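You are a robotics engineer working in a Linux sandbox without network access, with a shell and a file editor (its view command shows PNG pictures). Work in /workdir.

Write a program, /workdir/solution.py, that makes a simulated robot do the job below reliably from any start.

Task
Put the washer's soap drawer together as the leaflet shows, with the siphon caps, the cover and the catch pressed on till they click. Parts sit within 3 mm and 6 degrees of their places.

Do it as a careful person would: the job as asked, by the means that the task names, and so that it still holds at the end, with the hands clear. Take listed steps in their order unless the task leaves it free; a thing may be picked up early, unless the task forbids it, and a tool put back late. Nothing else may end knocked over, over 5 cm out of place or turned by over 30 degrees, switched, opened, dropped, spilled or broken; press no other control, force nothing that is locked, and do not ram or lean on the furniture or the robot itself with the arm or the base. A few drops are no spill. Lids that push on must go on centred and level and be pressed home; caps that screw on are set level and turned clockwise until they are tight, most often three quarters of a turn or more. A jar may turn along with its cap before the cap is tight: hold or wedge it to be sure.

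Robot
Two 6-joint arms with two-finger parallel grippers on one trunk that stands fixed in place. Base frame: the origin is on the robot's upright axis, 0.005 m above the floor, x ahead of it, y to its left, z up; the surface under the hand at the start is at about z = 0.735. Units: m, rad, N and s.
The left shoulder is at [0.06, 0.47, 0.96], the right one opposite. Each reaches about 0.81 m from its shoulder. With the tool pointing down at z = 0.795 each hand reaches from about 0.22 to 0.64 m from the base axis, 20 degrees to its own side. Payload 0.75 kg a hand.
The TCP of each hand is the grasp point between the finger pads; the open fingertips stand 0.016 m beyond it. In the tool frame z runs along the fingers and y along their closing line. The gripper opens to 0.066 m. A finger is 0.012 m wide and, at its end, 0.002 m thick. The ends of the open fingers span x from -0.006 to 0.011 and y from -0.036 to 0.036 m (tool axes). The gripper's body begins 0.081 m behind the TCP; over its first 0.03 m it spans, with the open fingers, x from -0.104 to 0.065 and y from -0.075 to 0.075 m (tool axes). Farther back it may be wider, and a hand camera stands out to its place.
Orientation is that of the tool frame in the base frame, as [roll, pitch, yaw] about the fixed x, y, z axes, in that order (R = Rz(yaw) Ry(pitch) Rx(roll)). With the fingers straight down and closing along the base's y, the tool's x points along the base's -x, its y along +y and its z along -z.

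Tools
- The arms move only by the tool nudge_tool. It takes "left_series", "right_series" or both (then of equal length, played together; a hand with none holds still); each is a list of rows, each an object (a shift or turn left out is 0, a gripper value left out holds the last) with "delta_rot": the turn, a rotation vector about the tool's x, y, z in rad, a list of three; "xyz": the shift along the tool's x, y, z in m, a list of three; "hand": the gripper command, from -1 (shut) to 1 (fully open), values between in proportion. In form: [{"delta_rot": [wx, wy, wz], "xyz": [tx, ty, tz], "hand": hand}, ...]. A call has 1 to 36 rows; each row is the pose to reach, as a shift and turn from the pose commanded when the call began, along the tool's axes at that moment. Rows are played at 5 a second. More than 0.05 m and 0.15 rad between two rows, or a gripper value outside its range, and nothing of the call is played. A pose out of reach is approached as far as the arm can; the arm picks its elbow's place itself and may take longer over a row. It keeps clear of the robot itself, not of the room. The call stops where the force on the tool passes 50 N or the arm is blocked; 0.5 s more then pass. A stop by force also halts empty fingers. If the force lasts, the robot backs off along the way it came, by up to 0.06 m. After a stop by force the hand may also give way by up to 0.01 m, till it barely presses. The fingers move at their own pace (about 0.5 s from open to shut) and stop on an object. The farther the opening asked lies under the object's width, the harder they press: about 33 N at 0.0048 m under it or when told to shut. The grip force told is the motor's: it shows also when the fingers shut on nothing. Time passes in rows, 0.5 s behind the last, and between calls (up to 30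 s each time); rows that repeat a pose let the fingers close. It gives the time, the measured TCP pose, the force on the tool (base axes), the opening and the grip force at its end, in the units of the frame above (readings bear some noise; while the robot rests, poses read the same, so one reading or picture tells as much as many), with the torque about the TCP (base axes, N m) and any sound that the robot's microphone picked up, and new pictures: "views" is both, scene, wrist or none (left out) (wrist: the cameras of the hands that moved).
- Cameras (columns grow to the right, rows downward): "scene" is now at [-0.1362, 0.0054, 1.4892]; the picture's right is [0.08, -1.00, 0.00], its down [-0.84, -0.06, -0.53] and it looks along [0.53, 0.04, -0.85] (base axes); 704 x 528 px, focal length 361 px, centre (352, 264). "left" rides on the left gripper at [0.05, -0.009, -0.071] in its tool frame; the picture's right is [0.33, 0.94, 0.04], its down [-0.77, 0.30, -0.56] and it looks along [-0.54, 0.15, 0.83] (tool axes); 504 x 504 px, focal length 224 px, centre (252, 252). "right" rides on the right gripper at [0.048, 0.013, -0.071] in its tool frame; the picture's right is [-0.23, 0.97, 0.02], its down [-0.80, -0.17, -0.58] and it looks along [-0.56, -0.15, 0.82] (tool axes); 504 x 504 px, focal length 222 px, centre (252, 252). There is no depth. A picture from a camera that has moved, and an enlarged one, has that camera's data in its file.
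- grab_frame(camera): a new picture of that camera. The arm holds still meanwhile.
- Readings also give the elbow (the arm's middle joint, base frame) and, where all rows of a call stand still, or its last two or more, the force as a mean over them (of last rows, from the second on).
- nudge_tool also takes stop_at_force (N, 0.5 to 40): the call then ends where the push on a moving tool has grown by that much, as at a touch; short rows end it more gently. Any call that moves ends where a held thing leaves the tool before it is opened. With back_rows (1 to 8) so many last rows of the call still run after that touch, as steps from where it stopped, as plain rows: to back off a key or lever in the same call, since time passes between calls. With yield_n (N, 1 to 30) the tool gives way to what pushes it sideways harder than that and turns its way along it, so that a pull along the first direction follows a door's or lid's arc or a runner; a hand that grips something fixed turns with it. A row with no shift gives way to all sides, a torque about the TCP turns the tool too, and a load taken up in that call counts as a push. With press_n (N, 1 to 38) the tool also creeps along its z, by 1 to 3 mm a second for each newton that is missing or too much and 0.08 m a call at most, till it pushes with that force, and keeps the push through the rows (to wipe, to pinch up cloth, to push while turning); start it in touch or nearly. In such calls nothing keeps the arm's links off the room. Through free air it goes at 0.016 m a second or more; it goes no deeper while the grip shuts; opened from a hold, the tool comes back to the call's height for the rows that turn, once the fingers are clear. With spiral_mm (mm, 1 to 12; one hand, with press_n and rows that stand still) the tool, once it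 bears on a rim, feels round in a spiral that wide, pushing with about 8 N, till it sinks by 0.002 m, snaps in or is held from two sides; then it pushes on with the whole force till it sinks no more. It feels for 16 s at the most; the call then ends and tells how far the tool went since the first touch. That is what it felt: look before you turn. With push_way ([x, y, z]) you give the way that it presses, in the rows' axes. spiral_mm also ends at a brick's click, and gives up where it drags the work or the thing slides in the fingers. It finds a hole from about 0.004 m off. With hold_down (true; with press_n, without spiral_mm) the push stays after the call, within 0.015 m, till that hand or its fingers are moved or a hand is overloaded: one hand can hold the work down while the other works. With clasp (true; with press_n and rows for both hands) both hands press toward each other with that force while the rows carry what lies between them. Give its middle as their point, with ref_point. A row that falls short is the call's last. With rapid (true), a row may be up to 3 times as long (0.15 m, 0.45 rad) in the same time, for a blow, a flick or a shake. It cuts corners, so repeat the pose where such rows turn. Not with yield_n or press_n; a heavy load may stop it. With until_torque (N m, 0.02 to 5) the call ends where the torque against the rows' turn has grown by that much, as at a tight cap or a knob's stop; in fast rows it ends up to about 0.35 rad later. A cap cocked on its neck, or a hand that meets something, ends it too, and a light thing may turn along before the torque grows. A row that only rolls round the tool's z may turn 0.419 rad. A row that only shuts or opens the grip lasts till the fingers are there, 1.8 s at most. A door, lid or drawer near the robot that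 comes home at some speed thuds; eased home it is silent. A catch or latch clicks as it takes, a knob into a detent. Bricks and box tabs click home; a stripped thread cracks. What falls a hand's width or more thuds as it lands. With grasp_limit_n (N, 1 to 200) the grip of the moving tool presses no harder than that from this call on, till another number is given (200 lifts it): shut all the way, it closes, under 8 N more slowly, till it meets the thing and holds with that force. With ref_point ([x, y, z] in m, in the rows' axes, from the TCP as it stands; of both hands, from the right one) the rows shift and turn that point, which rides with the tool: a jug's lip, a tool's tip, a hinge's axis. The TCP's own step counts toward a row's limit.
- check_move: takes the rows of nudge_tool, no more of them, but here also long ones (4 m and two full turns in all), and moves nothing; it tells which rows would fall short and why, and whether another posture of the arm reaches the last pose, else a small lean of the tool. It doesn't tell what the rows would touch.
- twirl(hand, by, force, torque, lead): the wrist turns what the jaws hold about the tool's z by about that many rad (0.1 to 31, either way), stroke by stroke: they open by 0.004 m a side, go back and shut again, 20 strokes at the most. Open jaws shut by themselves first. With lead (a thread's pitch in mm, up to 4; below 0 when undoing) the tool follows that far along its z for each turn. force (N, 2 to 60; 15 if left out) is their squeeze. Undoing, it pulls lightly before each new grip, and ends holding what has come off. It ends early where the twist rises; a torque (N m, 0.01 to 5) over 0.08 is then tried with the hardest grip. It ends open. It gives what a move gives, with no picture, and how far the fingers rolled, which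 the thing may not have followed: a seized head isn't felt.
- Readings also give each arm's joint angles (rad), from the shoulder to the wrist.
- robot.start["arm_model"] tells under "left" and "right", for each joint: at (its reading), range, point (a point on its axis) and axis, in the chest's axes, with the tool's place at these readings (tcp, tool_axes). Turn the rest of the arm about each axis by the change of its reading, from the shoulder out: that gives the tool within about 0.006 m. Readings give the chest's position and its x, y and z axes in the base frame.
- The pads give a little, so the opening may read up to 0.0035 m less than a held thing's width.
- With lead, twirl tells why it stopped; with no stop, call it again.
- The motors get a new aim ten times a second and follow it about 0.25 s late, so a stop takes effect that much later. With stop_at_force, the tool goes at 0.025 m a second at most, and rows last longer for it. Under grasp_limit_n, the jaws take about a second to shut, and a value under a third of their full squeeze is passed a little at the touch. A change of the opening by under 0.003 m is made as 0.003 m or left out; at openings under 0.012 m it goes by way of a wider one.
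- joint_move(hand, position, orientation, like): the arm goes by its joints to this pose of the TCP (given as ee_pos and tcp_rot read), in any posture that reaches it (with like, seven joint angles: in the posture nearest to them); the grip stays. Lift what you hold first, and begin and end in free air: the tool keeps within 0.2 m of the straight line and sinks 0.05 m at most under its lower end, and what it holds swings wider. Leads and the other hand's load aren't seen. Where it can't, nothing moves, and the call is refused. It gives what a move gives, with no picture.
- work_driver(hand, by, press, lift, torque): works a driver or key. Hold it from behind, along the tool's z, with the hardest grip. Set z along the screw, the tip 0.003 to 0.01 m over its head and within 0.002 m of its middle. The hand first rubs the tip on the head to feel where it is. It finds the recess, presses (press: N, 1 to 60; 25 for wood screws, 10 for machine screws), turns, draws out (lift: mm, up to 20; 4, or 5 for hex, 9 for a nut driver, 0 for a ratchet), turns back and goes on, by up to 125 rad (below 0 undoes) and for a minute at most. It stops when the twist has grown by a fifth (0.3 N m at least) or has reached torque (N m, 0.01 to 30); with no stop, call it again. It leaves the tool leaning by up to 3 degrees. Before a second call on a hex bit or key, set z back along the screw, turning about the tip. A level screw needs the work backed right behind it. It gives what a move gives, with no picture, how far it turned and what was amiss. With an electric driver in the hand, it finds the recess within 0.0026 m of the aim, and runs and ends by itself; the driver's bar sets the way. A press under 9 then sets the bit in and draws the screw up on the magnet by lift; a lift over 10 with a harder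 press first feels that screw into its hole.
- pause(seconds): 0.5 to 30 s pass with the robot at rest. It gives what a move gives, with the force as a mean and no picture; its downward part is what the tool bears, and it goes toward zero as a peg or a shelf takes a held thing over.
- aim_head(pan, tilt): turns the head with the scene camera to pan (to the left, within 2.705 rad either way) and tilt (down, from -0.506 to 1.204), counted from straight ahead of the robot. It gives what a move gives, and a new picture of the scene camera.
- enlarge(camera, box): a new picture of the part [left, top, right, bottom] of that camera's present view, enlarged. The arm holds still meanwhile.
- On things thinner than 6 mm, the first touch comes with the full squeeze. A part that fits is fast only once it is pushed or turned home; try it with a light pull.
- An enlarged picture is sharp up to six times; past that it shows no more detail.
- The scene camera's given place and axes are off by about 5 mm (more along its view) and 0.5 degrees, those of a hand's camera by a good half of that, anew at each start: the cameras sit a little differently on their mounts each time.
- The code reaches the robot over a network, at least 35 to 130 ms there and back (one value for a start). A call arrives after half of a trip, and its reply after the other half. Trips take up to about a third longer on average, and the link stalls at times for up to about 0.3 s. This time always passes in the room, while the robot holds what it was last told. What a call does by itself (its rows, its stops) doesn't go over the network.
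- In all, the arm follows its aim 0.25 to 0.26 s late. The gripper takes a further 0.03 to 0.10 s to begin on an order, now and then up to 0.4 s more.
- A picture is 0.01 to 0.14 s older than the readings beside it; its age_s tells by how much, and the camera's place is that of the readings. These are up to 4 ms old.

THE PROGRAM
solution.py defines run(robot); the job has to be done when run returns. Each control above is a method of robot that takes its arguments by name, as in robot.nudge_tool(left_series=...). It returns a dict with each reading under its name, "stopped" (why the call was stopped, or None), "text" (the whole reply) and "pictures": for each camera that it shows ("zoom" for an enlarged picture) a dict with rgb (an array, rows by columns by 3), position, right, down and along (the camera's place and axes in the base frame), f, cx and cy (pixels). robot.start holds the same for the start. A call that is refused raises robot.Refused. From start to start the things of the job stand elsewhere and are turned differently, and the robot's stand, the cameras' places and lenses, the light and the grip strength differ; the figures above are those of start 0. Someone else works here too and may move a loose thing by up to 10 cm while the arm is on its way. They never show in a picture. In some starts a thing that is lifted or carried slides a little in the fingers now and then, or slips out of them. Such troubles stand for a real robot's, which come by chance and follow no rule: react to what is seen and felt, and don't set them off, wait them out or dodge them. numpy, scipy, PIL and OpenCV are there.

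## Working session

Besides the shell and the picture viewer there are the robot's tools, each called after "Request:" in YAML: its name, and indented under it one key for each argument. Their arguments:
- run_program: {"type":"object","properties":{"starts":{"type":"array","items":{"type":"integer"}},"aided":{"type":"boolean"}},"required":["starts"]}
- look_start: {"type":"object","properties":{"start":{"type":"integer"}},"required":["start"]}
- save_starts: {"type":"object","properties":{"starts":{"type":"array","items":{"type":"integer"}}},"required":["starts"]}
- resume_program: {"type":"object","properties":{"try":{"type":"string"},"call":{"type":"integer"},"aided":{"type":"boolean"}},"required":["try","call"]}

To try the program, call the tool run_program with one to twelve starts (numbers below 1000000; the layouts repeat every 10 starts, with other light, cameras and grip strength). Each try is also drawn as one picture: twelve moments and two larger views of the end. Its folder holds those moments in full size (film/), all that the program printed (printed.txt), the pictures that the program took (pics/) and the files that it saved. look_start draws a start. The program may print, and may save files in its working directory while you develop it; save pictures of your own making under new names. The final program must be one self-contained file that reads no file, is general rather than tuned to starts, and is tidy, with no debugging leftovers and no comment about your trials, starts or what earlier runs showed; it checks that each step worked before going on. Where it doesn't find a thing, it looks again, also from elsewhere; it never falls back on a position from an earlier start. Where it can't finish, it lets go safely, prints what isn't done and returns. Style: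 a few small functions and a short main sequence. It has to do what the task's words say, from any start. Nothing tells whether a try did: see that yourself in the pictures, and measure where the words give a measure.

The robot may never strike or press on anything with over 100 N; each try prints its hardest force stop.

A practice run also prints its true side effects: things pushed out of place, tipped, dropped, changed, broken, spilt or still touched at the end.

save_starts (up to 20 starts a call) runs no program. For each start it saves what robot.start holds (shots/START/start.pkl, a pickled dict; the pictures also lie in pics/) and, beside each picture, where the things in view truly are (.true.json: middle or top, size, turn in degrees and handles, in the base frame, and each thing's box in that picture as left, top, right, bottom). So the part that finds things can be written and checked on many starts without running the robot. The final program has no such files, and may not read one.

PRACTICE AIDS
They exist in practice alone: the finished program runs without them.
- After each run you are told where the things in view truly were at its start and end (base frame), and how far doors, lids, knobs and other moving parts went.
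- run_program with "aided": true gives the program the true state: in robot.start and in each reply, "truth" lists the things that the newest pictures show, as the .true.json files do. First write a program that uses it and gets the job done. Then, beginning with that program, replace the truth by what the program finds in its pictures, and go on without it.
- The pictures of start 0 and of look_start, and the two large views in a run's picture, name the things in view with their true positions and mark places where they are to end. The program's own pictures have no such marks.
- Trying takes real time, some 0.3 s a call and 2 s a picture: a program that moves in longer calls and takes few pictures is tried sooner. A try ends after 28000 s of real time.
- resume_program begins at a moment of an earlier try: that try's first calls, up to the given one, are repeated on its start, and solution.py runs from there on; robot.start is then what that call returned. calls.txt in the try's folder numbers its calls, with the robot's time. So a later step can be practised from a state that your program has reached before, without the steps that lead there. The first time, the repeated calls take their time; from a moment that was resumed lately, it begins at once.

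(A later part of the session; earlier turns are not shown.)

View /tmp/s.png

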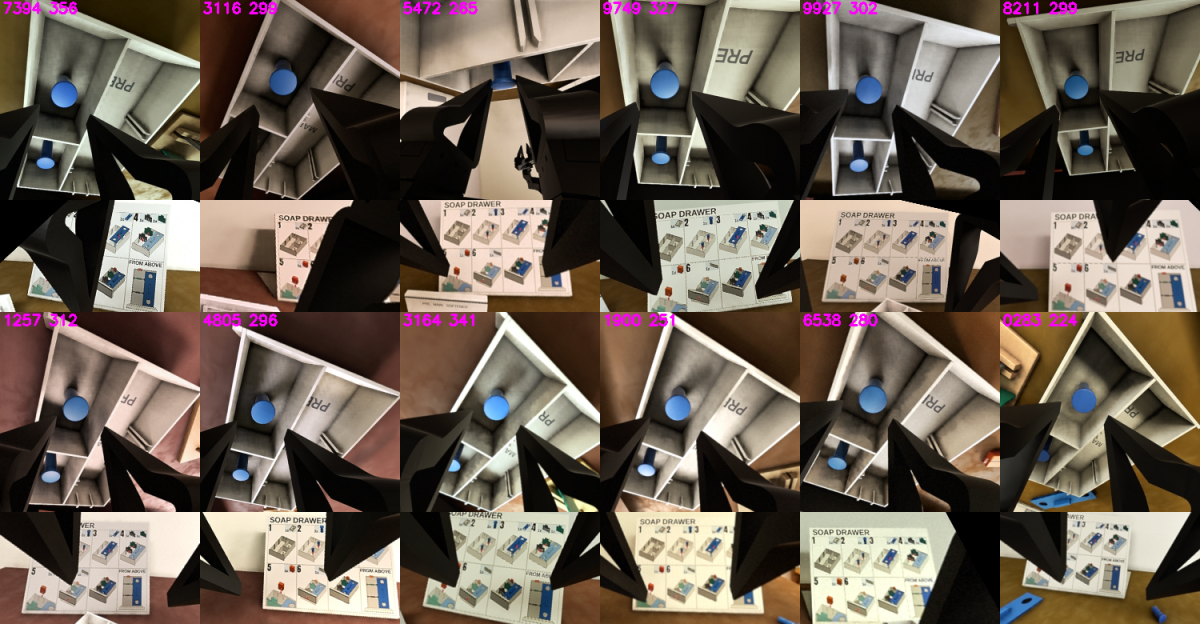

